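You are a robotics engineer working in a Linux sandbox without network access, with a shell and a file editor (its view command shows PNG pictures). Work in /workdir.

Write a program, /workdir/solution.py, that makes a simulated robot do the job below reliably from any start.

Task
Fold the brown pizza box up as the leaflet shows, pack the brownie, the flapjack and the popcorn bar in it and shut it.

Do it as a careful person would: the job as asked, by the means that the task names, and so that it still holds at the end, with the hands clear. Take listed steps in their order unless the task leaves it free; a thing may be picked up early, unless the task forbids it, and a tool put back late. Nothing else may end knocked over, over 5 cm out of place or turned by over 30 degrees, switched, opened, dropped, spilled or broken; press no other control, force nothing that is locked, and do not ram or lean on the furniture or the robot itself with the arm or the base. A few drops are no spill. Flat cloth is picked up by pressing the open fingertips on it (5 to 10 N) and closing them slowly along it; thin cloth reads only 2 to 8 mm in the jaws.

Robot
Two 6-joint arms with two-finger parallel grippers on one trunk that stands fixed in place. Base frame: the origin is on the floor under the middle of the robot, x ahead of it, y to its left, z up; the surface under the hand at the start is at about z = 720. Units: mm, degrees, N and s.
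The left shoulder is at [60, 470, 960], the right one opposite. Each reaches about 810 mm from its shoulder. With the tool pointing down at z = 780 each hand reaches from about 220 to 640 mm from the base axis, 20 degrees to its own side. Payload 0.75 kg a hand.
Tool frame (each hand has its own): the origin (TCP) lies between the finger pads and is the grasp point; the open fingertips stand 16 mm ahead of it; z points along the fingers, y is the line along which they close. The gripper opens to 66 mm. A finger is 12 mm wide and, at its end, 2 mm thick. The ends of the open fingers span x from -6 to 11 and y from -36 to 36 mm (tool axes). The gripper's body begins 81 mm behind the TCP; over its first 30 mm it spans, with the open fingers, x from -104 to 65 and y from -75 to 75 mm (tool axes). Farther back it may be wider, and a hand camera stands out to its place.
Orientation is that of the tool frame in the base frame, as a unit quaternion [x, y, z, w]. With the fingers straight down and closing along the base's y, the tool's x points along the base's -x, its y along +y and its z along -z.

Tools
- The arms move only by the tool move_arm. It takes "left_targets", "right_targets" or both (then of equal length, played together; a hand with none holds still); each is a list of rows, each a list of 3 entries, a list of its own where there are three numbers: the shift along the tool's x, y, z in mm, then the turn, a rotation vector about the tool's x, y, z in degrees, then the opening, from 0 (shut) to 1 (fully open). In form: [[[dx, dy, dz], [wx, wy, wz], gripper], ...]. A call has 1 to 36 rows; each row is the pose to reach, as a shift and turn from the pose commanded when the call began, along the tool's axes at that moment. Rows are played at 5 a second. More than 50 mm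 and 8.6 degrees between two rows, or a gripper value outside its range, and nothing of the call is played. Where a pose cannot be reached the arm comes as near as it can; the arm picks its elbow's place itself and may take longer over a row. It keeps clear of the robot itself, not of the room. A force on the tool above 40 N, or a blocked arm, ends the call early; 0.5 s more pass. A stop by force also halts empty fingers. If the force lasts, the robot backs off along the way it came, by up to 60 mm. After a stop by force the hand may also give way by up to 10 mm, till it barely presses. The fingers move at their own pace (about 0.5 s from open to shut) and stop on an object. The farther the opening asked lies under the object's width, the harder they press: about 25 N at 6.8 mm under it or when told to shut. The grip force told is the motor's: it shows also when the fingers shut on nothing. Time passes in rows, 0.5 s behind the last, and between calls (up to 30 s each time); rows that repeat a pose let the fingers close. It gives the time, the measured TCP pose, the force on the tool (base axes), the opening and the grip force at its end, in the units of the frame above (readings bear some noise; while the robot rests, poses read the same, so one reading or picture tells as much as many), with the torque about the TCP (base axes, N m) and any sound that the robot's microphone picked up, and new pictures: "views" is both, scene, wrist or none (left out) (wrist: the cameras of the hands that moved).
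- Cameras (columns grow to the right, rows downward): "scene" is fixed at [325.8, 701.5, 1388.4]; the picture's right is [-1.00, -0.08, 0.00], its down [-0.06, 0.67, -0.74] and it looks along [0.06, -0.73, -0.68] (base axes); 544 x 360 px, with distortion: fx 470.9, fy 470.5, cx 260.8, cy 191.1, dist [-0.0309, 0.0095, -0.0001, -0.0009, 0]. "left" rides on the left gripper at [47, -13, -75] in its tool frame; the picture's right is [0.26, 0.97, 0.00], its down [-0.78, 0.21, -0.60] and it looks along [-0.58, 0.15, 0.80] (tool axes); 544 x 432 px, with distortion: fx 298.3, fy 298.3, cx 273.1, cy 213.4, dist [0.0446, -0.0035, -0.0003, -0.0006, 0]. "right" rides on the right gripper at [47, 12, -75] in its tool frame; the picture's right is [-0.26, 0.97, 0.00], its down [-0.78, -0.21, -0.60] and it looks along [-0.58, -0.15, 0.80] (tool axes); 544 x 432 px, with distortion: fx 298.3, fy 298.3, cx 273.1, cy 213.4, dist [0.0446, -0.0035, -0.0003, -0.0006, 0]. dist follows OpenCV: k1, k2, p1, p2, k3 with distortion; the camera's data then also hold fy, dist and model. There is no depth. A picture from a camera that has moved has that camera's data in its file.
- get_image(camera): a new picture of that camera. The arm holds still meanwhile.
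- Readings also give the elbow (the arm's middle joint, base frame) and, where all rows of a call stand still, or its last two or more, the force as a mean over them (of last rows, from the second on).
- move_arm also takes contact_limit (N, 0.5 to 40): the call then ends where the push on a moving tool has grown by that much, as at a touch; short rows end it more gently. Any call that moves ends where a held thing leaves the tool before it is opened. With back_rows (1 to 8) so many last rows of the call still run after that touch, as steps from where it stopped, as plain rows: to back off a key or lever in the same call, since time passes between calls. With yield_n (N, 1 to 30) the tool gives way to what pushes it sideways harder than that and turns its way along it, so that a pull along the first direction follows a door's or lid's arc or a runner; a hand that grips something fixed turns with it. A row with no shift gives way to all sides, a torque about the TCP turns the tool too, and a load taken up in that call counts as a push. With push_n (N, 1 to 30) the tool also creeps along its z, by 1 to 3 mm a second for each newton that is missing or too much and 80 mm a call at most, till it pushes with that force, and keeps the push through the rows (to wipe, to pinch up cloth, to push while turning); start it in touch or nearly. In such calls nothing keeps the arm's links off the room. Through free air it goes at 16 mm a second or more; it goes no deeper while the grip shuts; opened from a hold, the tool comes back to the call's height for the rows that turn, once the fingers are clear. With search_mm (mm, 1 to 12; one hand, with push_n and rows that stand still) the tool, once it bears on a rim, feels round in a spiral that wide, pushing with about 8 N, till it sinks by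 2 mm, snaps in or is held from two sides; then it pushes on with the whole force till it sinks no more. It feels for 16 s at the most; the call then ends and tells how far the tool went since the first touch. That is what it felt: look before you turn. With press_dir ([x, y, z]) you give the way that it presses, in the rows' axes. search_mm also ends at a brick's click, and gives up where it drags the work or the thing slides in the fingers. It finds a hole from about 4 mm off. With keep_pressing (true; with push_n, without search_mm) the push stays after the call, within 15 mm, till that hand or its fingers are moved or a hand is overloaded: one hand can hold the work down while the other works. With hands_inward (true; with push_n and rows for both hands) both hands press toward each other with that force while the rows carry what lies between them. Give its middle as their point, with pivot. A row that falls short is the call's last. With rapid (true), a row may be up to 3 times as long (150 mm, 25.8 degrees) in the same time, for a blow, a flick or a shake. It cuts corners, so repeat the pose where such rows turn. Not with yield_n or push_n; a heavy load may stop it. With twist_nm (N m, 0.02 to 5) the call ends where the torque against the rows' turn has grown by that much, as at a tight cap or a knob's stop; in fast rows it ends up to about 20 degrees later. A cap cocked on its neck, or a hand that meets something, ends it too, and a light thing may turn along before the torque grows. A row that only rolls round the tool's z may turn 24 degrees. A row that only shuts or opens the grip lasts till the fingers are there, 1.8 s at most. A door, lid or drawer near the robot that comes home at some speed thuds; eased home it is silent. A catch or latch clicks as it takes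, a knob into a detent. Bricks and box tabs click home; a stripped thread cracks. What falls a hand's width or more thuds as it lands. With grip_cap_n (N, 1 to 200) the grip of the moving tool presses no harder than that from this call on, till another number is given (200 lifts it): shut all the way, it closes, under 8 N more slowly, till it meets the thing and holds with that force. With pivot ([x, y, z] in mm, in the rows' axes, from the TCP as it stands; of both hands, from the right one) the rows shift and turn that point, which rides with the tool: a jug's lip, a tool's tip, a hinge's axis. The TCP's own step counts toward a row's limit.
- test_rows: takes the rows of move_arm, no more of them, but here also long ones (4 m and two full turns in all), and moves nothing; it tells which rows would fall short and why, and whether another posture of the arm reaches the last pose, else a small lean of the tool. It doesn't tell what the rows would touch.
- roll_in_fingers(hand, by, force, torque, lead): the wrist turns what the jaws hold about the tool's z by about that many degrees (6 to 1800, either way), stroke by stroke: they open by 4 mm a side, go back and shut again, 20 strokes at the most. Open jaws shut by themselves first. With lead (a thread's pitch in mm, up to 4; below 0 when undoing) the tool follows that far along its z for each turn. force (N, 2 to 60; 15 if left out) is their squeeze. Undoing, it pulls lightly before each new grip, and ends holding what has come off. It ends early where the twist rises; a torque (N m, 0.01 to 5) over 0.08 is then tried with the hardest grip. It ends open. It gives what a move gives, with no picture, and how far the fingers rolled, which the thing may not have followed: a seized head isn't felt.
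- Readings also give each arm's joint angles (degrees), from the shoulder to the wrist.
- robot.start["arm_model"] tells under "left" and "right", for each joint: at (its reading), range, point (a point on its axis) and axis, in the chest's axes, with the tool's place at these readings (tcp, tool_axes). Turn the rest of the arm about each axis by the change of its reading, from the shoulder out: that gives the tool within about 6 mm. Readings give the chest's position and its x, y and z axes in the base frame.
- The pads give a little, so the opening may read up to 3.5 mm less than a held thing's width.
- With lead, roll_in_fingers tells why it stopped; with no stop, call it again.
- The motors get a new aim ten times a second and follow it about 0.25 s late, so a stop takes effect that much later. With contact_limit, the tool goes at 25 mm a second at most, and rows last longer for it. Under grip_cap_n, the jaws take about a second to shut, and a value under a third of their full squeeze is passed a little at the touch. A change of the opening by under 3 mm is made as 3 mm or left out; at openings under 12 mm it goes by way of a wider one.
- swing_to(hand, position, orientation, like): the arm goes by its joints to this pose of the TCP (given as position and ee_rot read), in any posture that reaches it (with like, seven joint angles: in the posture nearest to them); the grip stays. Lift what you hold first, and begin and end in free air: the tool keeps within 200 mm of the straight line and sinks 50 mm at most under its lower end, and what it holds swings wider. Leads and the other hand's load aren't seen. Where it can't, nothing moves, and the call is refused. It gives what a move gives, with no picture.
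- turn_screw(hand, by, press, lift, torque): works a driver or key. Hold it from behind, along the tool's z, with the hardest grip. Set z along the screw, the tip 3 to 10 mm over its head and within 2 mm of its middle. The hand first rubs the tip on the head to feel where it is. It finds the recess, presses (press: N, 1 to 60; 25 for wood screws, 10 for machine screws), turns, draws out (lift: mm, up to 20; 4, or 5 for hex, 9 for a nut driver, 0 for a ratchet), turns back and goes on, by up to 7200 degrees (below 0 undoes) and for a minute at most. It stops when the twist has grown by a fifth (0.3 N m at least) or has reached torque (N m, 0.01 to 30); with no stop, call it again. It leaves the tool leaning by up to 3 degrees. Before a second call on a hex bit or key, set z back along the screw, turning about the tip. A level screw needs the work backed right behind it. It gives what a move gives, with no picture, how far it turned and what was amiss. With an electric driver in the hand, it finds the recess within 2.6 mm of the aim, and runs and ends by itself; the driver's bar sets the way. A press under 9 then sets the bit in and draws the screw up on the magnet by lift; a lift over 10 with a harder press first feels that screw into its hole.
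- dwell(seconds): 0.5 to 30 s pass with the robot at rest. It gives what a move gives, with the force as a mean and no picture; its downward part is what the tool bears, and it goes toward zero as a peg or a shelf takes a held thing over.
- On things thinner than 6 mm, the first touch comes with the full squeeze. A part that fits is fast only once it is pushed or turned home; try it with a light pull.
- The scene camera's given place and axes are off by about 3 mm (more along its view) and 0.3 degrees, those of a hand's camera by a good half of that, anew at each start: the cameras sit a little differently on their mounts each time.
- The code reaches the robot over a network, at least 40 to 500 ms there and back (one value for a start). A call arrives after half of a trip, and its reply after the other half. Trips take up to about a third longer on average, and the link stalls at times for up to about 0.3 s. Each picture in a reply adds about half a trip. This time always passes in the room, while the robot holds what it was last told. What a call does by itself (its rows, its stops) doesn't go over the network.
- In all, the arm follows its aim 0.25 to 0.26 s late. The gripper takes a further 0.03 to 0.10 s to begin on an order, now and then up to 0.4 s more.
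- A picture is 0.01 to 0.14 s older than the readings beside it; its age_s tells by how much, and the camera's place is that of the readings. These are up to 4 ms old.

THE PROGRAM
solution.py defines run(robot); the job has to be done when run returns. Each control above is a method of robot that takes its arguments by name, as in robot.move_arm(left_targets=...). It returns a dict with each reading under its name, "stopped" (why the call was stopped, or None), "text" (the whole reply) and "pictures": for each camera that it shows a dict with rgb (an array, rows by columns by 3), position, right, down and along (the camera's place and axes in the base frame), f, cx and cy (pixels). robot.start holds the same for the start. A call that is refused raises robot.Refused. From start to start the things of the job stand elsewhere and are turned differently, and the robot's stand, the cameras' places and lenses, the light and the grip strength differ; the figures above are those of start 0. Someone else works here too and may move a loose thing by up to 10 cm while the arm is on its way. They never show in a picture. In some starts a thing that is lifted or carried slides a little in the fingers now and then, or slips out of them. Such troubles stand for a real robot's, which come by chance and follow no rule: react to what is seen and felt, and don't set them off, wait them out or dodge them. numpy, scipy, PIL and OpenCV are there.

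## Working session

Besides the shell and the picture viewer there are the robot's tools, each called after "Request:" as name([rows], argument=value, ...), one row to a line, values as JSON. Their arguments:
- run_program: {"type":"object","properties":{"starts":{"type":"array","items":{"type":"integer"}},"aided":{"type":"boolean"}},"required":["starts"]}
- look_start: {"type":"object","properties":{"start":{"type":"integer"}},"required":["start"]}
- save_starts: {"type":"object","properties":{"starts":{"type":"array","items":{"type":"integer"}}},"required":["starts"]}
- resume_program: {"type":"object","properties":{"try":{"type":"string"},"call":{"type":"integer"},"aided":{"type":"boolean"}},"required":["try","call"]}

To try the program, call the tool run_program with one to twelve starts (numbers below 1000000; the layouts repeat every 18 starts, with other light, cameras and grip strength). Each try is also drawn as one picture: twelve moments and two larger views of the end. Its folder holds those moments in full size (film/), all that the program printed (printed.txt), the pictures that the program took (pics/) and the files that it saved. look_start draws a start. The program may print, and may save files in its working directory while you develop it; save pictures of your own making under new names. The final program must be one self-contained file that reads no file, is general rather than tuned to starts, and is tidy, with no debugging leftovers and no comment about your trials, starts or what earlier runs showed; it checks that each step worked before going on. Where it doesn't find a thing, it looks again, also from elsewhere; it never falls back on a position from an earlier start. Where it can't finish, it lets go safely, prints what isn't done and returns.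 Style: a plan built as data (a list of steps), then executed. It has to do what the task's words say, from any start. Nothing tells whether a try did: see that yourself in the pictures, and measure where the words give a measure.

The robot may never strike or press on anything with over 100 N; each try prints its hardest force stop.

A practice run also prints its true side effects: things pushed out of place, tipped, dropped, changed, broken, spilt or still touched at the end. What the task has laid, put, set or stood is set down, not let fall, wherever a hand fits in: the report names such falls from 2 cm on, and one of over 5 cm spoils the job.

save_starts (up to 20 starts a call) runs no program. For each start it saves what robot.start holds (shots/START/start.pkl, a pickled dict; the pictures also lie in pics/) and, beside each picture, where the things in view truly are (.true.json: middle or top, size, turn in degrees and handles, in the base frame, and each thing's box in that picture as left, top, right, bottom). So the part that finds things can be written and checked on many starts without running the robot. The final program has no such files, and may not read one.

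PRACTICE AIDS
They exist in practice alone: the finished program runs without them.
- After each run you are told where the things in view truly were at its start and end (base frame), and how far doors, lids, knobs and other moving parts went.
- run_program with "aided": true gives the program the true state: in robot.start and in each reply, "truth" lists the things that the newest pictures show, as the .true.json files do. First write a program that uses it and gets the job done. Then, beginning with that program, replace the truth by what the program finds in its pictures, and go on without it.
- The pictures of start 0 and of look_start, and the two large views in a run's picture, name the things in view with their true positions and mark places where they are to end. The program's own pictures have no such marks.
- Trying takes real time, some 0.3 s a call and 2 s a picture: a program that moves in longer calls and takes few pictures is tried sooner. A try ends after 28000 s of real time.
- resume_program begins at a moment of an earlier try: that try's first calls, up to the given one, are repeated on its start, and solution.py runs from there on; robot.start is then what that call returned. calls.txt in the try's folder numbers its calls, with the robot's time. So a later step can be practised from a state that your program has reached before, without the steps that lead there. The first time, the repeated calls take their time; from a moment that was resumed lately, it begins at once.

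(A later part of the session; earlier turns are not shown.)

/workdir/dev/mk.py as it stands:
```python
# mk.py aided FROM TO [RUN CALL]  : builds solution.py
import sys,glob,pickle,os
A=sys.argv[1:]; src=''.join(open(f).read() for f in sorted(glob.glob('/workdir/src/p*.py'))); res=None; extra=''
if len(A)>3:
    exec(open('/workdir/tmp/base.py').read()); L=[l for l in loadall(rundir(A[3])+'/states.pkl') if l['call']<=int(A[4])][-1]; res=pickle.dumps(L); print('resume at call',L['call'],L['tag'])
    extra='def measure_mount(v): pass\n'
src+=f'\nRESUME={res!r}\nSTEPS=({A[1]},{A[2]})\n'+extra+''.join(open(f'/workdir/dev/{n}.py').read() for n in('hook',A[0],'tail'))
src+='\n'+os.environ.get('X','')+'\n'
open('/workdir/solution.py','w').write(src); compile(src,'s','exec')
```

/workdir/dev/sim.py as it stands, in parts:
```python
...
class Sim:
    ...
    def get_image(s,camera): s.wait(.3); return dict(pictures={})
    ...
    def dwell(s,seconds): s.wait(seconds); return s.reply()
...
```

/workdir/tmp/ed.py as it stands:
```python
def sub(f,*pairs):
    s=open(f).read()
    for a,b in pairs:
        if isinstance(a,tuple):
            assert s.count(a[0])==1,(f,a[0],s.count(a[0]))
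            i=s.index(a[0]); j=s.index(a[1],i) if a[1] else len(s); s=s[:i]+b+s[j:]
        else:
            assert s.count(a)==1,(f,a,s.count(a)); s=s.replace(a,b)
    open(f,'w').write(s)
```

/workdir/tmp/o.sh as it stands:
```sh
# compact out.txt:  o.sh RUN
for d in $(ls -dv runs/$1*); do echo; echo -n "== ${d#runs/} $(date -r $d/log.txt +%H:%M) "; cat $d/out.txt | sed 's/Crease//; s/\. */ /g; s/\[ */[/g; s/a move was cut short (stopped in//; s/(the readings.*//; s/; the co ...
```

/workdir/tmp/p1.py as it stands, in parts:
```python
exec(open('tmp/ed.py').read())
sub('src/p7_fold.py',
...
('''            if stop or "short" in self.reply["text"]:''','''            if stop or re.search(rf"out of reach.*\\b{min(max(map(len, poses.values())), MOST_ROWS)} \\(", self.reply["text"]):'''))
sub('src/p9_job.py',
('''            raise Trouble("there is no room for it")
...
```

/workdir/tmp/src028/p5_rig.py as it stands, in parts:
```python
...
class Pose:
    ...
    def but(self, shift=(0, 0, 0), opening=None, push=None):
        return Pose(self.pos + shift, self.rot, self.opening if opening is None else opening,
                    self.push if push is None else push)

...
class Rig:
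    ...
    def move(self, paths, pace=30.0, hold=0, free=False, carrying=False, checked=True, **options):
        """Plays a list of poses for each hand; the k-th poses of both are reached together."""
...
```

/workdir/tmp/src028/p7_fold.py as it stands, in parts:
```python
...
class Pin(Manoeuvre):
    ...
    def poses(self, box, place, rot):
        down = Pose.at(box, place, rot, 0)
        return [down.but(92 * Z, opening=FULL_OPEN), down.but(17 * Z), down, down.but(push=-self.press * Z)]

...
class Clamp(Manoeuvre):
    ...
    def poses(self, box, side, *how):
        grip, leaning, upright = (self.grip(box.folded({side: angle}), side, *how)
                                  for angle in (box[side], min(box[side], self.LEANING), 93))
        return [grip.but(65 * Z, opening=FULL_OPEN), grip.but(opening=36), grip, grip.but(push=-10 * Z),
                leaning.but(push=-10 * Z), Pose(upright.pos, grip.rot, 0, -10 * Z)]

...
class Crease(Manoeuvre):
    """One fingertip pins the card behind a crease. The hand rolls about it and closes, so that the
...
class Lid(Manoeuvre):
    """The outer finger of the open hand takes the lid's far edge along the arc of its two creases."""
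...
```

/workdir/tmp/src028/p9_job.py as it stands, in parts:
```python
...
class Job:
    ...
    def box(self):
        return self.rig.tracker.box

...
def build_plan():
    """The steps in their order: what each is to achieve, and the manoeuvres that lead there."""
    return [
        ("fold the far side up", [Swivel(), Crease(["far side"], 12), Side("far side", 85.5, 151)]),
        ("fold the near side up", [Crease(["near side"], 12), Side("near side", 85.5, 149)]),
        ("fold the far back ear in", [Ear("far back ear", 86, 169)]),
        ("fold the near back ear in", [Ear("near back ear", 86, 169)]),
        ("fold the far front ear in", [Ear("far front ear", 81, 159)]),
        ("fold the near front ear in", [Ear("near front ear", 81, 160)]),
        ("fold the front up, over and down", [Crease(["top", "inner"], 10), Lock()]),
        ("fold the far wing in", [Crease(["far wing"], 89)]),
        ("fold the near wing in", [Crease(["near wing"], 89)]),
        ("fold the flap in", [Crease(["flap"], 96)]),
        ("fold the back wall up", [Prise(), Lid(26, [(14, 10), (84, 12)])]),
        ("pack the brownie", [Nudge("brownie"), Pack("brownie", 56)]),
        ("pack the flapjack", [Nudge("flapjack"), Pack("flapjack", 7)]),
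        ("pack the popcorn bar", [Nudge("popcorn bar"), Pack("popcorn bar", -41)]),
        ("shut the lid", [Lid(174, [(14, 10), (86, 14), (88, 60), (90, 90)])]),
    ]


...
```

View /workdir/tmp/a.png

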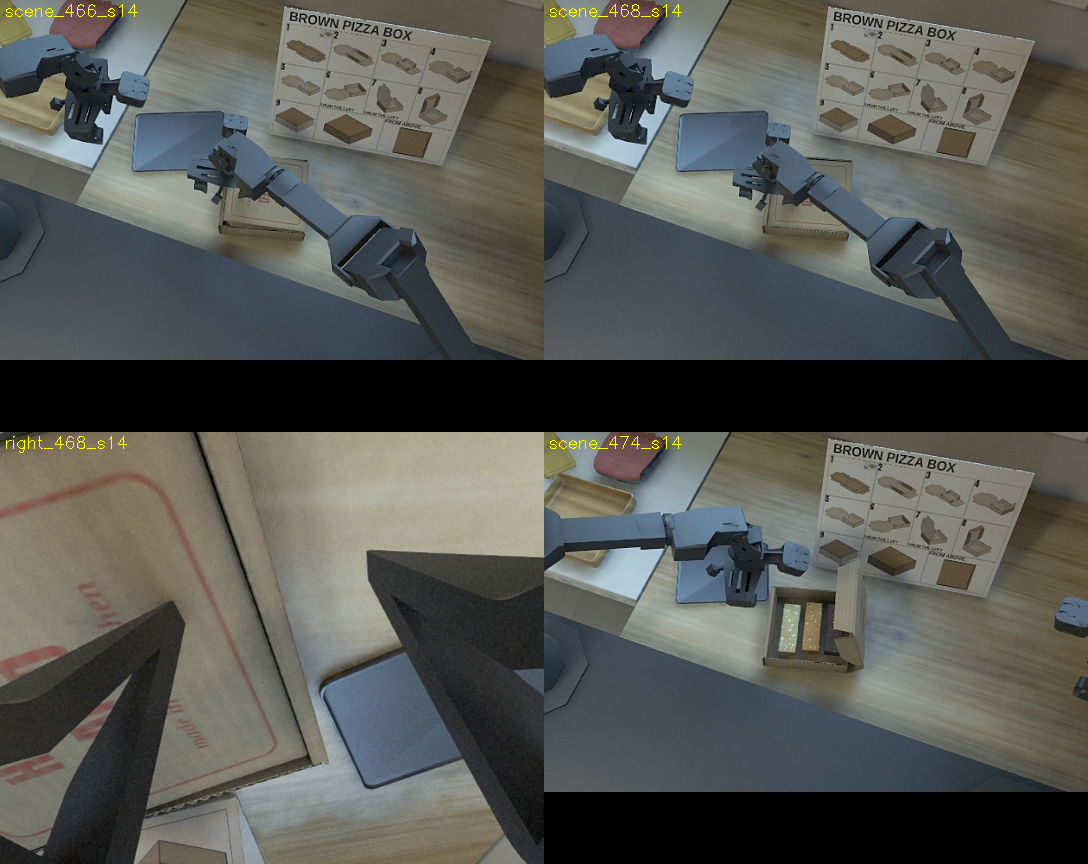

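```bash
cd /workdir; export OMP_NUM_THREADS=1; sed -n 56,72p dev/sim.py | cut -c1-330; for s in 33 25 21; do grep -A1 "STEP 9" runs/028_start$s/out.txt | tr '\n' ' '; echo; done; bash tmp/o.sh 028 | sed 's/ #10 .*//; s/== 028_start//' | cut -c1-900
```

```text
        return -np.linalg.pinv(jacobian(h,s.q(h))[:3].T/1000)@(s.d.actuator_force[b:b+6]-(s.m.dof_damping*s.d.qvel)[b//7*8:][:6]+fr[b//7*8:][:6]*vec(0,.42,0,0,0,0))
    def tick(s):
        v,m,d=s.v,s.m,s.d; th=np.degrees(d.qpos[s.adr]); r=v['rest']; s.peak=np.maximum(s.peak,th)
        r[:]=np.maximum(r,np.minimum(.6*(th-14),1e9)); v['top']=np.maximum(v['top'],r); r[:]=np.minimum(r,th+14+.3*r); r+=np.maximum(.6*th-r,0)*.02/7
        for ids,on in(([3,4],s.catch and th[3:5].sum()>176 and th[3]>80),([0,1,2],th[:3].sum()>266 and th[1]>78)):
            if on and not v['lock'][ids[0]]: v['lock'][ids]=True; s.sound='heard: click'
        m.jnt_stiffness[s.jid]=s.k0*np.where(v['lock'],2,(14-.01*abs(r))/(14+.667*abs(r)))
        m.qpos_spring[s.adr]=np.radians(np.where(v['lock'],90+0*th,r))
        for b,h in enumerate(HANDS):
            c=d.ctrl[7*b:7*b+7]; c[:6]+=(v['aim'][h]-c[:6])*.12; rate=.02*(.066 if v['cap'][h]>=25 or v['g'][h]/2000>c[6] else .033)
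            c[6]+=np.clip((v['g'][h] if v['g'][h]>0 else -6.8)/2000-c[6],-rate,rate); c[6]=max(c[6],d.qpos[8*b+6]-.004); m.actuator_forcerange[7*b+6,0]=-2*min(v['cap'][h],25)
        mujoco.mj_step(m,d,10); v['t']+=.02
    def note(s):
        f=np.zeros(6)
        for i,(a,b) in enumerate(s.d.contact.geom):
            if max(s.m.geom_contype[a],s.m.geom_contype[b])>1 or 0<min(a,b)<4 and s.m.geom(max(a,b)).name not in BARN:
                mujoco.mj_contactForce(s.m,s.d,i,f); k=tuple(s.m.geom(x).name for x in sorted((a,b))); s.hits[k]=max(s.hits.get(k,0),f[0])
STEP 9 t853 312 Crease flap=17/0 
STEP 9 t967 336 Carry [371.   8. 164.]  
STEP 9 t963 372 Crease flap=17/21 

18 21:28  #0 Drag [353 -95 197 ]||FS=7|FS=19|FS=81|FS=96 FFE=4/-40 FBE=2/-40 #1 Carry [396 -73 176 ]||NS=19|NS=87 NFE=-16/-13 NBE=-2/-13 #2 FBE=93 #3 NBE=93 #4 FFE=91 #5 NFE=86 #6 Carry [371 -51 183 ]||top=-1/4||top=5|top=-1/5||Carry [372 -54 183 ]||top=8|||Carry [362 -50 183 ]||top=14|Lock front=90 top=89 inner=89/92 NFE=89 #7 FW=10/6|FW=27/24|FW=34/38|FW=69|FW=93 #8 Carry [371 -47 182 ]||NW=21/26 FW=100/93|NW=62/65|NW=93 #9 flap=14/20|flap=15/27|flap=18/32 FW=99/93|flap=31/42|flap=69/76|flap=94|flap=102
21 21:03  #0 Swivel [320 -96 170 ]||FS=14/17|FS=88 FFE=5/-13 FBE=-13 #1 Carry [389 -90 169 ] FS=95/87|FS=95/87|NS=20|NS=87 NFE=-13 NBE=-36/-14 #2 Carry [375 -90 181 ]|Ear|NBE=-14 FBE=92 #3 NBE=93 #4 FFE=93/85 #5 NFE=91 #6 Carry [336 -52 188 ]||top=6 FFE=84|top=10|top=13|Lock front=90 top=89/83 inner=89/96 FFE=83/90 #7 FW=6/3|FW=20|FW=28|Carry [370 -51 176 ] FS=91|FS=91|FW=55/58|FW=86|FW=102 #8 Carry [367 -49 182 ]||NW=15/5|NW=25|NW=63|NW=92 #9 flap=17/21|flap=36|flap=51/59|flap=66|flap=87|flap=103
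22 21:15  #0 |FS=6|FS=14|Drag [365 -159 191 ]|Side|FS=84 FFE=-21/-7 FBE=-1/-7|FS=96 FFE=-1/-42 FBE=3/-42 #1 Carry [393 -153 170 ] FS=102/95|FS=102/95|NS=9|NS=21 FS=99/94|NS=87 NFE=-13 NBE=-12 FFE=1/-34 #2 Carry [363 -149 199 ]|Ear|FS=92 FBE=93 #3 Carry [400 -170 188 ]|Ear|NBE=92 #4 Carry [377 -154 194 ]|Ear|FS=93 FFE=90 #5 Carry [394 -151 171 ]|Ear|NFE=81 #6 Carry [359 -147 188 ]||top=4|top=4/8|top=8/12||FFE=100|Carry [339 -94 206 ]|Lock|Lock front=89 top=90/84 inner=89/96 NFE=83/90 FFE=98/90 #7 Carry [368 -58 178 ]|||||Carry [375 -54 176 ]|||||Carry [375 -55 176 ]|||||Carry [364 -57 170 ]||FFE=98/90||||||Carry [376 -56 175 ]|||FW=24/20|FW=28/32|FW=70|FW=91 #8 Carry [369 -63 187 ]||NW=23|NW=63|NW=93 #9 flap=30/21|flap=58|Carry [369 -66 182 ]||flap=83/87|flap=103
23 21:24  #0 Drag [280 -137 200 ]||FS=4|Drag [276 -145 201 ]||FS=19|FS=95 FFE=-38 FBE=-40 #1 Carry [385 -168 170 ]||NS=18|NS=91 NFE=-26 NBE=-25 #2 Carry [289 -148 194 ]|Ear|FBE=92 #3 Carry [369 -207 177 ]|Ear|NBE=92 #4 Carry [311 -168 189 ]|Ear|FFE=91 #5 Carry [394 -172 170 ]|Ear|NFE=86 #6 |Carry [347 -170 176 ]||top=5|top=6|||||Carry [346 -170 165 ]||Carry [288 -133 176 ]|Lock|Lock front=89 top=90/85 inner=88/94 NFE=90 #7 ||FW=13|360 ! row 1 (right hand): at 41 N|FW=52/55|FFE=83/90 FW=60/63|FW=93 #8 Carry [370 -71 183 ]||NW=7/1||NW=16/23|NW=38/43|NW=62 FW=92|NW=93 #9 flap=30/24|flap=46/58|flap=67/71|flap=91/94|flap=102
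25 21:01 LOST@0/10|LOST@1/10|LOST@6/0 1 #0 Drag [300 -11 147 ]|Swivel [300 -11 147 ]|Swivel [286 -2 167 ]||FS=17|FS=91 FFE=4/-27 FBE=-0/-27 #1 Carry [390 -30 170 ] FS=100/93 FFE=2/-20|FS=100/93 FFE=2/-20|NS=18|NS=90 NFE=-25 NBE=-2/-25 #2 Carry [370 -35 174 ]|Ear|FBE=94 #3 Carry [379 7 175 ] NS=83/90 FS=99/91|NS=83/90 FS=99/91|NBE=92 FS=91 #4 FFE=91 #5 NFE=94/88 #6 top=13/3 inner=0/11|Lock front=90 top=89/85 inner=89/94 #7 FW=10/5|Carry [361 -27 176 ]||FW=18/24|FW=59|FW=96 #8 Carry [370 -28 182 ]||NW=18/24|NW=42/45|NW=74|NW=94 #9 Carry [371 8 164 ]||flap=33/23|flap=63|flap=88/93|flap=102
26 21:20  #0 Drag [308 -108 156 ]|Swivel [308 -108 156 ]|Swivel [298 -102 170 ]|FS=2|FS=13|FS=88 FFE=2/-13 FBE=-14 #1 Carry [399 -111 176 ]|||FFE=-12|Carry [385 -107 176 ]|||Carry [390 -110 176 ]||||Carry [388 -113 176 ]|||Carry [388 -111 176 ]||NS=14|NS=86 NFE=-10 NBE=-12 FS=81 #2 Carry [355 -112 181 ] FS=84|FS=84|FS=87 FBE=92 #3 Carry [388 -112 176 ]|Ear|NBE=91 #4 FFE=83 #5 NFE=85 #6 Carry [355 -147 187 ]||top=3|top=7||top=12|Carry [307 -90 194 ]|Lock|Lock front=90 top=89/83 inner=89/96 NFE=83/90 FFE=83/90 FBE=92 #7 Carry [374 -34 176 ]|||||FW=11/1|Carry [375 -29 176 ]||NFE=100/90 FW=9/6|FW=20|FW=30/35|FW=73|FW=94 #8 Carry [373 -48 181 ]||NW=8/1|||Carry [377 -51 182 ]|||||Carry [378 -52 182 ]||NW=24/18|NW=33|NW=63|NW=92 #9 flap=21/17|flap=18/21|flap=42|flap=65/71|flap=91|Carry [375 -52 182 ]||flap=103
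28 21:07  #0 FS=14|FS=89 FFE=-12/-16 FBE=-15 #1 |NS=18|NS=86 NFE=-17/-13 NBE=-13 #2 Carry [374 -51 182 ]|Ear|FBE=93 #3 NBE=92 #4 FFE=88 FBE=88/92 #5 NFE=89 #6 top=3|top=6|top=9||Lock front=90 top=89/83 inner=89/96 FFE=83/90 #7 FW=10/8|FW=24|FW=38/42|FW=72|FW=95 #8 Carry [372 -49 182 ]||NW=22|NW=63|NW=94 #9 flap=30/24|flap=66/70|flap=93|flap=103
29 21:15  #0 FS=8/11|FS=17/20|FS=91 FFE=2/-23 FBE=-23 #1 Carry [398 -69 176 ] FFE=-22|FFE=-22|NS=18|NS=87 NFE=-12 NBE=-12 #2 Carry [377 -71 181 ]|Ear|FBE=92 #3 NBE=93 #4 FFE=87 #5 NFE=89 #6 Carry [360 -50 176 ]||top=5|top=7||top=11|Lock front=90 top=89/83 inner=89/96 FFE=84/90 #7 |FW=11|FW=19|FW=28/32|FW=65/69|FW=93 #8 Carry [369 -46 181 ] NFE=84/90|NFE=84/90|NW=18|NW=63|NW=92 #9 flap=22/9|LOST@63/3||flap=22|flap=31/35|flap=58|flap=90 FS=86/92|flap=103
30 21:12  #0 Drag [338 -88 200 ]||FS=8|FS=20|FS=80|Carry [373 -47 182 ]|Side|FS=96 FFE=-46/-41 FBE=2/-41 #1 Carry [386 -50 182 ]||NS=19|NS=93 NFE=-35/-38 NBE=-38 #2 FBE=90 #3 NBE=92 #4 FFE=86 #5 NFE=85 #6 top=-0/3||top=7|||Carry [372 -47 181 ]|Lock|top=2/10|top=11/15|Lock front=86/89 top=88 inner=89 NS=86/89 NFE=88 NBE=94/73 FS=92/89 FFE=85/90 FBE=95/72 #7 LOST@51/3||NBE=74 FW=9/5|FBE=75/73 FW=24|FW=35|FW=68|FW=91 #8 Carry [371 -44 181 ] FS=94|FS=94|NW=18/24|NW=41/44|NW=69|NW=91 #9 flap=25/15|flap=26/32|flap=65/72|flap=93|flap=102
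33 20:57  #0 FS=5|FS=20|FS=86 FFE=-10 FBE=3/-8 #1 Carry [398 -112 182 ]||NS=19|NS=92 NFE=-33 NBE=-34 FBE=-6 #2 FBE=93 #3 NBE=90 #4 FFE=87 #5 NFE=88 #6 Carry [325 -50 194 ]||top=14/10|Lock front=89 top=89/84 inner=89/95 FS=90 #7 FW=17/5|FW=23|FW=37/43|FW=69|FW=94 #8 NW=7/0|NW=17/22|NW=41/44|NW=70|NW=93 #9 flap=17/0|flap=25/21|flap=24/31|flap=64/67|flap=92|flap=103
34 21:09  #0 |Drag [430 -129 180 ]||FS=1|Drag [411 -130 182 ]||FS=14/17|FS=86 FFE=-1/-6 FBE=-3/-6 #1 91 ! row 1 (right hand): at 40 N|NS=89 NFE=-20 NBE=-22 #2 Carry [406 -72 194 ]|Ear|FBE=93 #3 NBE=90 #4 FFE=87 FBE=88 #5 NFE=89 #6 Carry [409 -14 205 ]||top=8|top=15|LOST@40/36|Lock front=89 top=89 inner=89 NBE=74 FS=90 FFE=86/90 FBE=86/74 #7 Carry [404 -47 176 ]||FBE=77/74||FW=14|FW=24|FW=34|FW=68|FW=93 #8 NW=23|NW=57|NW=83|NW=102 #9 flap=17/24|flap=45|flap=63|flap=91|flap=102
35 21:14  #0 FS=5|FS=13|Drag [351 -225 196 ]|Side|FS=88 FFE=-14 FBE=-12 #1 Carry [409 -229 176 ]||NS=8|NS=21|Carry [339 -171 205 ]|Side|NS=93 NFE=4/-38 NBE=-35/-38 #2 FBE=92 #3 Carry [373 -232 176 ]|Ear|NFE=-38 NBE=92 #4 Carry [336 -172 206 ]|Ear|FFE=90 #5 Ear|Carry [397 -235 158 ]|Ear|NFE=71|NFE=81/78|Carry [351 -153 206 ]|Ear|NFE=93 #6 top=7/10|top=10/13 FFE=84|Carry [352 -171 206 ]||Lock|Lock|Carry [338 -113 212 ]|Lock|Lock front=90 top=90/83 inner=89/96 NFE=95/90 FFE=83/90 #7 Carry [348 -111 153 ] FS=92|FS=92|316 ! row 6 (right hand): at 41 N|||FW=9/5|FW=24|FW=35/40|FW=67/71|FW=94 #8 Carry [379 -143 194 ]||||NW=22|NW=56|NW=88/85|NW=103 #9 flap=14/4|flap=24|flap=57/61|flap=91|flap=103
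```

```bash
cd /workdir; export OMP_NUM_THREADS=1; grep -A7 "STEP 9" runs/028_start33/out.txt | tr '\n' '|'; python3 - <<'E'
exec(open('tmp/ed.py').read())
sub('src/p9_job.py',('[(14, 10), (86, 14), (88, 60), (90, 90)]','[(14, 10), (86, 14), (88, 60), (80, 80), (79, 95), (90, 90)]'),('Crease(["flap"], 96)','Crease(["flap"], 86)'))
E
cat > tmp/x1.py <<'E'
WATCHES={14:(4,'scene')}
_lp=Lid.perform
def lid_perform(self,job,hand,how):
    if self.wanted<90: return _lp(self,job,hand,how)
    _,before,*way=self.poses(job.box,*how); rig=job.rig; V=job.box.axes[:,1]
    rig.move({hand:[before]},pace=15,free=True); rig.move({hand:way},pace=9,hold=5); end=way[-1]
    def mv(p,**k): rig.move({hand:[p]},pace=6,views='both',**k)
    if not rig.clicks: mv(end.but(push=-20*Z-5*V),hold=10)
    if not rig.clicks: mv(end.but(push=-25*Z),hold=30)
    for h in (0,4,10,20,40): mv(end.but(h*Z,push=(0,0,0)),hold=5)
    rig.robot.dwell(seconds=5); rig.robot.get_image(camera='scene'); raise KeyError('done')
Lid.perform=lid_perform
E
c=$(grep "flap=92" runs/028_start33/out.txt | cut -d' ' -f1); X="$(cat tmp/x1.py)" python3 dev/mk.py aided 9 15 028_start33 $c
```

```text
STEP 9 t853|312 Crease flap=17/0|323 Crease flap=25/21|334 Crease flap=24/31|345 Crease flap=64/67|356 Crease flap=92|366 Crease flap=103|STEP 10 t1029|resume at call 354 s9
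```

Request:
resume_program(try="028_start33", call=354, aided=true)

```text
start 33: the program ran to its end; ended at 1334 s after 169 calls; force stops 2, the hardest at 43 N; side effects: bake box lid is still touched; bake box flap is still touched; picture: runs/029_start33/film.png
truly, at the start (base frame, mm): brown pizza box middle [306.0, -102.0, 721.0], turned -173.0 degrees; brownie middle [410.0, 308.0, 736.0], turned -156.0 degrees; brown pizza box inside top [306.0, -104.0, 723.0], turned -173.0 degrees; flapjack middle [436.0, 243.0, 736.0], turned -160.0 degrees; popcorn bar middle [462.0, 178.0, 736.0], turned -157.0 degrees; small baking tray middle [436.0, 243.0, 723.0], turned -158.0 degrees; brown pizza box left side middle [416.0, -89.0, 721.0], turned to 0.0 degrees (shut 90.0, open 0.0); brown pizza box front wall middle [292.0, 13.0, 721.0], turned to -0.0 degrees (shut 90.0, open 0.0); brown pizza box left front ear middle [402.0, 28.0, 721.0], turned to -0.0 degrees (shut 90.0, open 0.0); brown pizza box wall top middle [288.0, 41.0, 721.0], turned to -0.0 degrees (shut 90.0, open 0.0); brown pizza box back wall middle [320.0, -218.0, 721.0], turned to -0.0 degrees (shut 90.0, open 0.0); brown pizza box inner wall middle [285.0, 68.0, 721.0], turned to 0.0 degrees (shut 90.0, open 0.0); brown pizza box right side middle [195.0, -116.0, 721.0], turned to 0.0 degrees (shut 90.0, open 0.0); brown pizza box left back ear middle [430.0, -203.0, 721.0], turned to 0.0 degrees (shut 90.0, open 0.0); brown pizza box right back ear middle [210.0, -231.0, 721.0], turned to 0.0 degrees (shut 90.0, open 0.0); leaflet middle [649.0, -148.0, 853.0], turned -82.0 degrees
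truly, at the end (base frame, mm): brown pizza box middle [380.0, 38.0, 721.0], turned -87.0 degrees; brownie middle [446.0, 49.0, 735.0], turned -85.0 degrees; brown pizza box inside top [381.0, 38.0, 723.0], turned -87.0 degrees; flapjack middle [397.0, 44.0, 735.0], turned -87.0 degrees; popcorn bar middle [347.0, 33.0, 735.0], turned -88.0 degrees; brown pizza box right lid wing middle [498.0, -37.0, 814.0], turned to 91.0 degrees (shut 90.0, open 0.0); brown pizza box lid middle [513.0, 45.0, 812.0], turned to 89.5 degrees (shut 90.0, open 0.0); brown pizza box right back ear middle [471.0, -15.0, 745.0], turned to 88.9 degrees (shut 90.0, open 0.0); brown pizza box lid flap middle [486.0, 44.0, 895.0], turned to 96.3 degrees (shut 90.0, open 0.0); brown pizza box back wall middle [496.0, 45.0, 724.0], turned to 5.2 degrees (shut 90.0, open 0.0); brown pizza box left lid wing middle [489.0, 125.0, 814.0], turned to 92.9 degrees (shut 90.0, open 0.0); brown pizza box right side middle [384.0, -48.0, 746.0], turned to 91.3 degrees (shut 90.0, open 0.0); brown pizza box left back ear middle [465.0, 102.0, 746.0], turned to 88.6 degrees (shut 90.0, open 0.0); brown pizza box left side middle [375.0, 125.0, 746.0], turned to 89.8 degrees (shut 90.0, open 0.0); leaflet middle [649.0, -148.0, 853.0], turned -83.0 degrees; brown pizza box wall top middle [291.0, 33.0, 770.0], turned to 94.8 degrees (shut 90.0, open 0.0)
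truly, parts that move: brown pizza box left side turns from 90 (shut) to 0 (open) degrees: 0 at the start, 0 to 143.9 on the way, 89.8 at the end; brown pizza box front wall turns from 90 (shut) to 0 (open) degrees: -0 at the start, -0.1 to 90.5 on the way, 89.5 at the end; brown pizza box left front ear turns from 90 (shut) to 0 (open) degrees: -0 at the start, -21.4 to 165.3 on the way, 89.6 at the end; brown pizza box wall top turns from 90 (shut) to 0 (open) degrees: -0 at the start, -0 to 97.5 on the way, 94.8 at the end; brown pizza box back wall turns from 90 (shut) to 0 (open) degrees: -0 at the start, -0.6 to 90.7 on the way, 5.2 at the end; brown pizza box inner wall turns from 90 (shut) to 0 (open) degrees: 0 at the start, 0 to 109 on the way, 84.3 at the end; brown pizza box right side turns from 90 (shut) to 0 (open) degrees: 0 at the start, 0 to 156 on the way, 91.3 at the end; brown pizza box left back ear turns from 90 (shut) to 0 (open) degrees: 0 at the start, -21.3 to 172 on the way, 88.6 at the end
```

```bash
cd /workdir; bash tmp/o.sh 029; n=$(grep -n "STEP 14" runs/029_start33/log.txt | cut -d: -f1); tail -n +$n runs/029_start33/log.txt | sed -E 's/(FFE|NFE|front|NS|FS)=[-0-9]* ?//g; s/ t[0-9]+ s14 mov//; s/, 72[0-9].0\]/]/; s/TRUE //; s/\.0//g; s/\. / /g; s/ T-?[0-9.]+ g[0-9./]*//; s/ +/ /g' | cut -c1-170 | head -50
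```

```text
== 029_start33 22:34  #9 flap=92 #10 Prise lid=16/0 FFE=75/90|Lid back=28/32 lid=7/2 #11 Pack [-11 48 ] #12 Pack [-8 5 ] #13 Pack [2 -41 ] #14 89 ! row 5 (right hand): at 40 N|LOST@15/3|Carry [356 -43 155 ] back=85 lid=79/66 flap=92/87 FBE=90|Lid back=85 lid=79/66 flap=92/87 FBE=90|LOST@17/3|Lid back=84/47 lid=80/45 flap=87/94|LOST@19/3|Lid|LOST@21/3|Carry [404 36 180 ] back=87/52|Lid back=87/52|156 ! row 3 (right hand): at 43 N|156 ! row 3 (right hand): at 43 N|END t1333 cpu66|
== STEP 14 t1170
90 l20: e[ 0.3 -0.9 3.1] F[-4 5 0.] 
91 r8: e[-2.3 2.1 -0.4] F[-1 0 3.] 
92 t0 s14 get [355, -7] 194 t0 flap=94 lid=2 NW=94 FW=93 back=32 NBE=91 FBE=93 top=84 
 13 EST [356.6 -7 194.4] top=92 inner=87 back=30 lid=5 flap=93 NBE=90 NW=96 FBE=91 FW=89 sup 0.86/38 0.1s
93 r4: e[-1.1 -1.9 -0.3] F[-1 -0 4.] 
94 r4: e[ 3.1 -7.9 2.4] F[ 0 2 -4.] [354, -5] 194 t0 flap=94 lid=2 NW=94 FW=93 back=38 NBE=91 FBE=93 
95 r4: e[ 3.1 -5.6 1.3] F[-1 0 -5.] [354, -5] 194 t0 flap=94 lid=3 NW=94 FW=93 back=45 NBE=91 FBE=93 
96 r4: e[ 2.2 -3.5 1.7] F[ 1 1 -4.] [354, -5] 194 t0 flap=94 lid=4 NW=94 FW=93 back=52 NBE=91 FBE=93 
97 r4: e[ 1.2 -2.9 1.2] F[ 8 5 -2.] [354, -5] 194 t0 flap=94 lid=6 NW=94 FW=93 back=58 NBE=91 FBE=93 top=84 
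98 r4: e[ 1.8 -2 3.1] F[ 8 5 -2.] [354, -5] 194 t0 flap=94 lid=6 NW=94 FW=93 back=65 NBE=91 FBE=93 top=84 
99 r4: e[ 2.6 -1.6 3.4] F[ 8 6 -1.] [354, -5] 194 t0 flap=94 lid=7 NW=94 FW=93 back=72 NBE=91 FBE=93 top=84 inner=95 
100 r4: e[ 2 -1.5 3.3] F[ 8 7 -2.] [354, -5] 194 t0 flap=94 lid=8 NW=94 FW=93 back=78 NBE=91 FBE=93 top=84 inner=95 
101 r4: e[ 1.9 -0.9 3.4] F[ 8 7 -2.] [354, -5] 194 t0 flap=94 lid=9 NW=94 FW=93 back=85 NBE=91 FBE=93 top=84 inner=95 
102 r4: e[ 1.8 -1.3 3.1] F[ 9 8 -1.] [354, -5] 194 t0 flap=94 lid=12 NW=94 FW=93 back=90 NBE=91 top=84 FBE=93 inner=95 
103 r4: e[ 1.7 -0.4 4.5] F[ 9 9 -1.] [354, -5] 194 t0 flap=94 lid=19 NW=94 FW=93 top=84 back=91 NBE=91 inner=95 
104 r4: e[ 2 -0.6 4.6] F[ 9 10 -0.] [354, -5] 194 t0 flap=94 lid=27 NW=94 FW=93 top=84 inner=95 back=91 NBE=91 
105 r4: e[ 1 -1.9 5.1] F[ 9 11 -1.] [354, -5] 194 t0 flap=94 lid=35 NW=94 FW=93 top=84 inner=95 back=91 NBE=91 
106 r4: e[ 1.5 -2.6 4.3] F[10 12 -0.] [354, -5] 194 t0 flap=94 lid=44 NW=94 top=84 FW=93 inner=95 NBE=91 back=91 
107 r4: e[ 1.3 -2.2 5.8] F[ 9 11 0.] [354, -5] 194 t0 flap=94 lid=51 NW=94 top=84 inner=95 FW=93 NBE=91 back=90 
108 r4: e[ 2.1 -3.6 6 ] F[7 9 1.] [354, -5] 194 t0 flap=94 top=84 lid=60 NW=94 inner=95 FW=93 NBE=91 back=90 
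109 r4: e[ 2.6 -3.4 5.6] F[8 9 2.] [354, -5] 194 t0 flap=94 top=84 lid=68 inner=95 NW=94 FW=93 NBE=91 back=90 
110 r4: e[ 2.3 -4.9 5.6] F[7 8 3.] [354, -5] 194 t0 flap=94 top=84 inner=95 lid=76 NW=94 FW=93 NBE=91 back=90 
111 r4: e[-1.1 -3.5 24 ] F[11 14 20.] [356, -1] 193 t0 flap=94 top=88 inner=91 lid=76 NW=94 FW=93 NBE=92 back=91 
112 r4: e[-5.1 -2.7 33.9] F[14 20 28.] [358, 6] 193 t0 flap=94 top=94 inner=85 lid=76 NW=94 FW=93 NBE=93 back=91 
113 r3: e[-5.2 -3 33.7] F[13 17 28.] [358, 6] 193 t0 flap=94 top=95 inner=84 lid=76 NW=94 FW=93 NBE=93 back=91 
114 r13: e[-4.9 -3.2 33.9] F[ -9 -10 4.] [358, 6] 193 t0 flap=94 top=95 inner=84 lid=76 NW=94 NBE=94 back=91 FBE=95 !! ['stopped in row 5 (right hand): the force on the t
== 89 ! a move was cut short (stopped in row 5 (right hand): the force on the tool passed its limit at 40 N (the readings are from after the stop); the commanded pose is 
115 l4: e[ 0.5 -4.1 0.9] F[ 3 -5 -2.] [358, 6] 193 t0 flap=94 top=95 inner=84 lid=76 NW=94 NBE=94 back=91 FBE=95 
116 l1: e[ 0.5 -4.1 1.1] F[ 1 -4 -1.] [358, 6] 193 t0 flap=94 top=95 inner=84 lid=76 NW=94 NBE=94 back=91 FBE=95 
117 t1220 s14 swi 
118 r4: e[-0.2 -2.3 -5.2] F[ 5 7 -1.] [358, 6] 193 t0 flap=94 top=95 inner=84 lid=74 NW=94 NBE=92 back=91 FBE=94 
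119 r2: e[ 0.9 -1 -12.5] F[-1 0 -4.] [358, 6] 193 t0 flap=94 top=95 inner=84 lid=73 NW=94 NBE=92 back=90 FBE=94 
120 t1224 s14 swi 
121 t0 s14 get [358, 6] 193 t0 flap=94 top=95 inner=84 lid=73 NW=94 FW=93 back=90 
122 t0 s14 get [358, 6] 193 t0 flap=94 top=95 inner=84 lid=73 NW=94 FW=93 back=90 
123 t0 s14 get [358, 6] 193 t0 flap=94 top=95 inner=84 lid=73 NW=94 FW=93 back=90 
 14 EST [360 10.6 193.5] top=92 inner=87 back=85 lid=79 flap=91 NBE=90 NW=95 FBE=90 FW=89 sup 0.90/135 5s
124 r22: e[ 7.1 -0.7 -15.8] F[-6 -7 0.] 
125 t0 s14 get [351, -36] 242 t0 flap=87 NW=93 top=95 lid=80 inner=84 FW=93 back=86 
 15 EST [360 10.6 193.5] top=92 inner=87 back=85 lid=79 flap=91 NBE=90 NW=95 FBE=90 FW=89 sup 08/55 0.1s
== LOST@15/3
126 l2: e[-0.4 -0.1 -3.3] F[ 2 -4 0.] r2: e[ 1.3 3.7 -6.8] F[ 0 1 -5.] T04 g65.9/0 
127 l11: e[ 0.5 -0.2 -8.7] F[ 4 -9 -1.] 
128 t0 s14 get [351, -36] 242 t0 flap=87 NW=93 lid=66 top=95 inner=84 FW=93 back=83 FBE=89 
129 t0 s14 get [351, -36] 242 t0 flap=87 NW=93 lid=66 top=95 inner=84 FW=93 back=83 FBE=89 
130 t0 s14 get [351, -36] 242 t0 flap=87 NW=93 lid=66 top=95 inner=84 FW=93 back=83 FBE=89 
 16 EST [355.6 -43.4 155.3] top=92 inner=87 back=85 lid=79 flap=92 NBE=91 NW=96 FBE=90 FW=89 sup 0.57/65 6s
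== 123 Carry [356 -43 155.] back=85 lid=79/66 flap=92/87 FBE=90
== 123 Lid back=85 lid=79/66 flap=92/87 FBE=90
```

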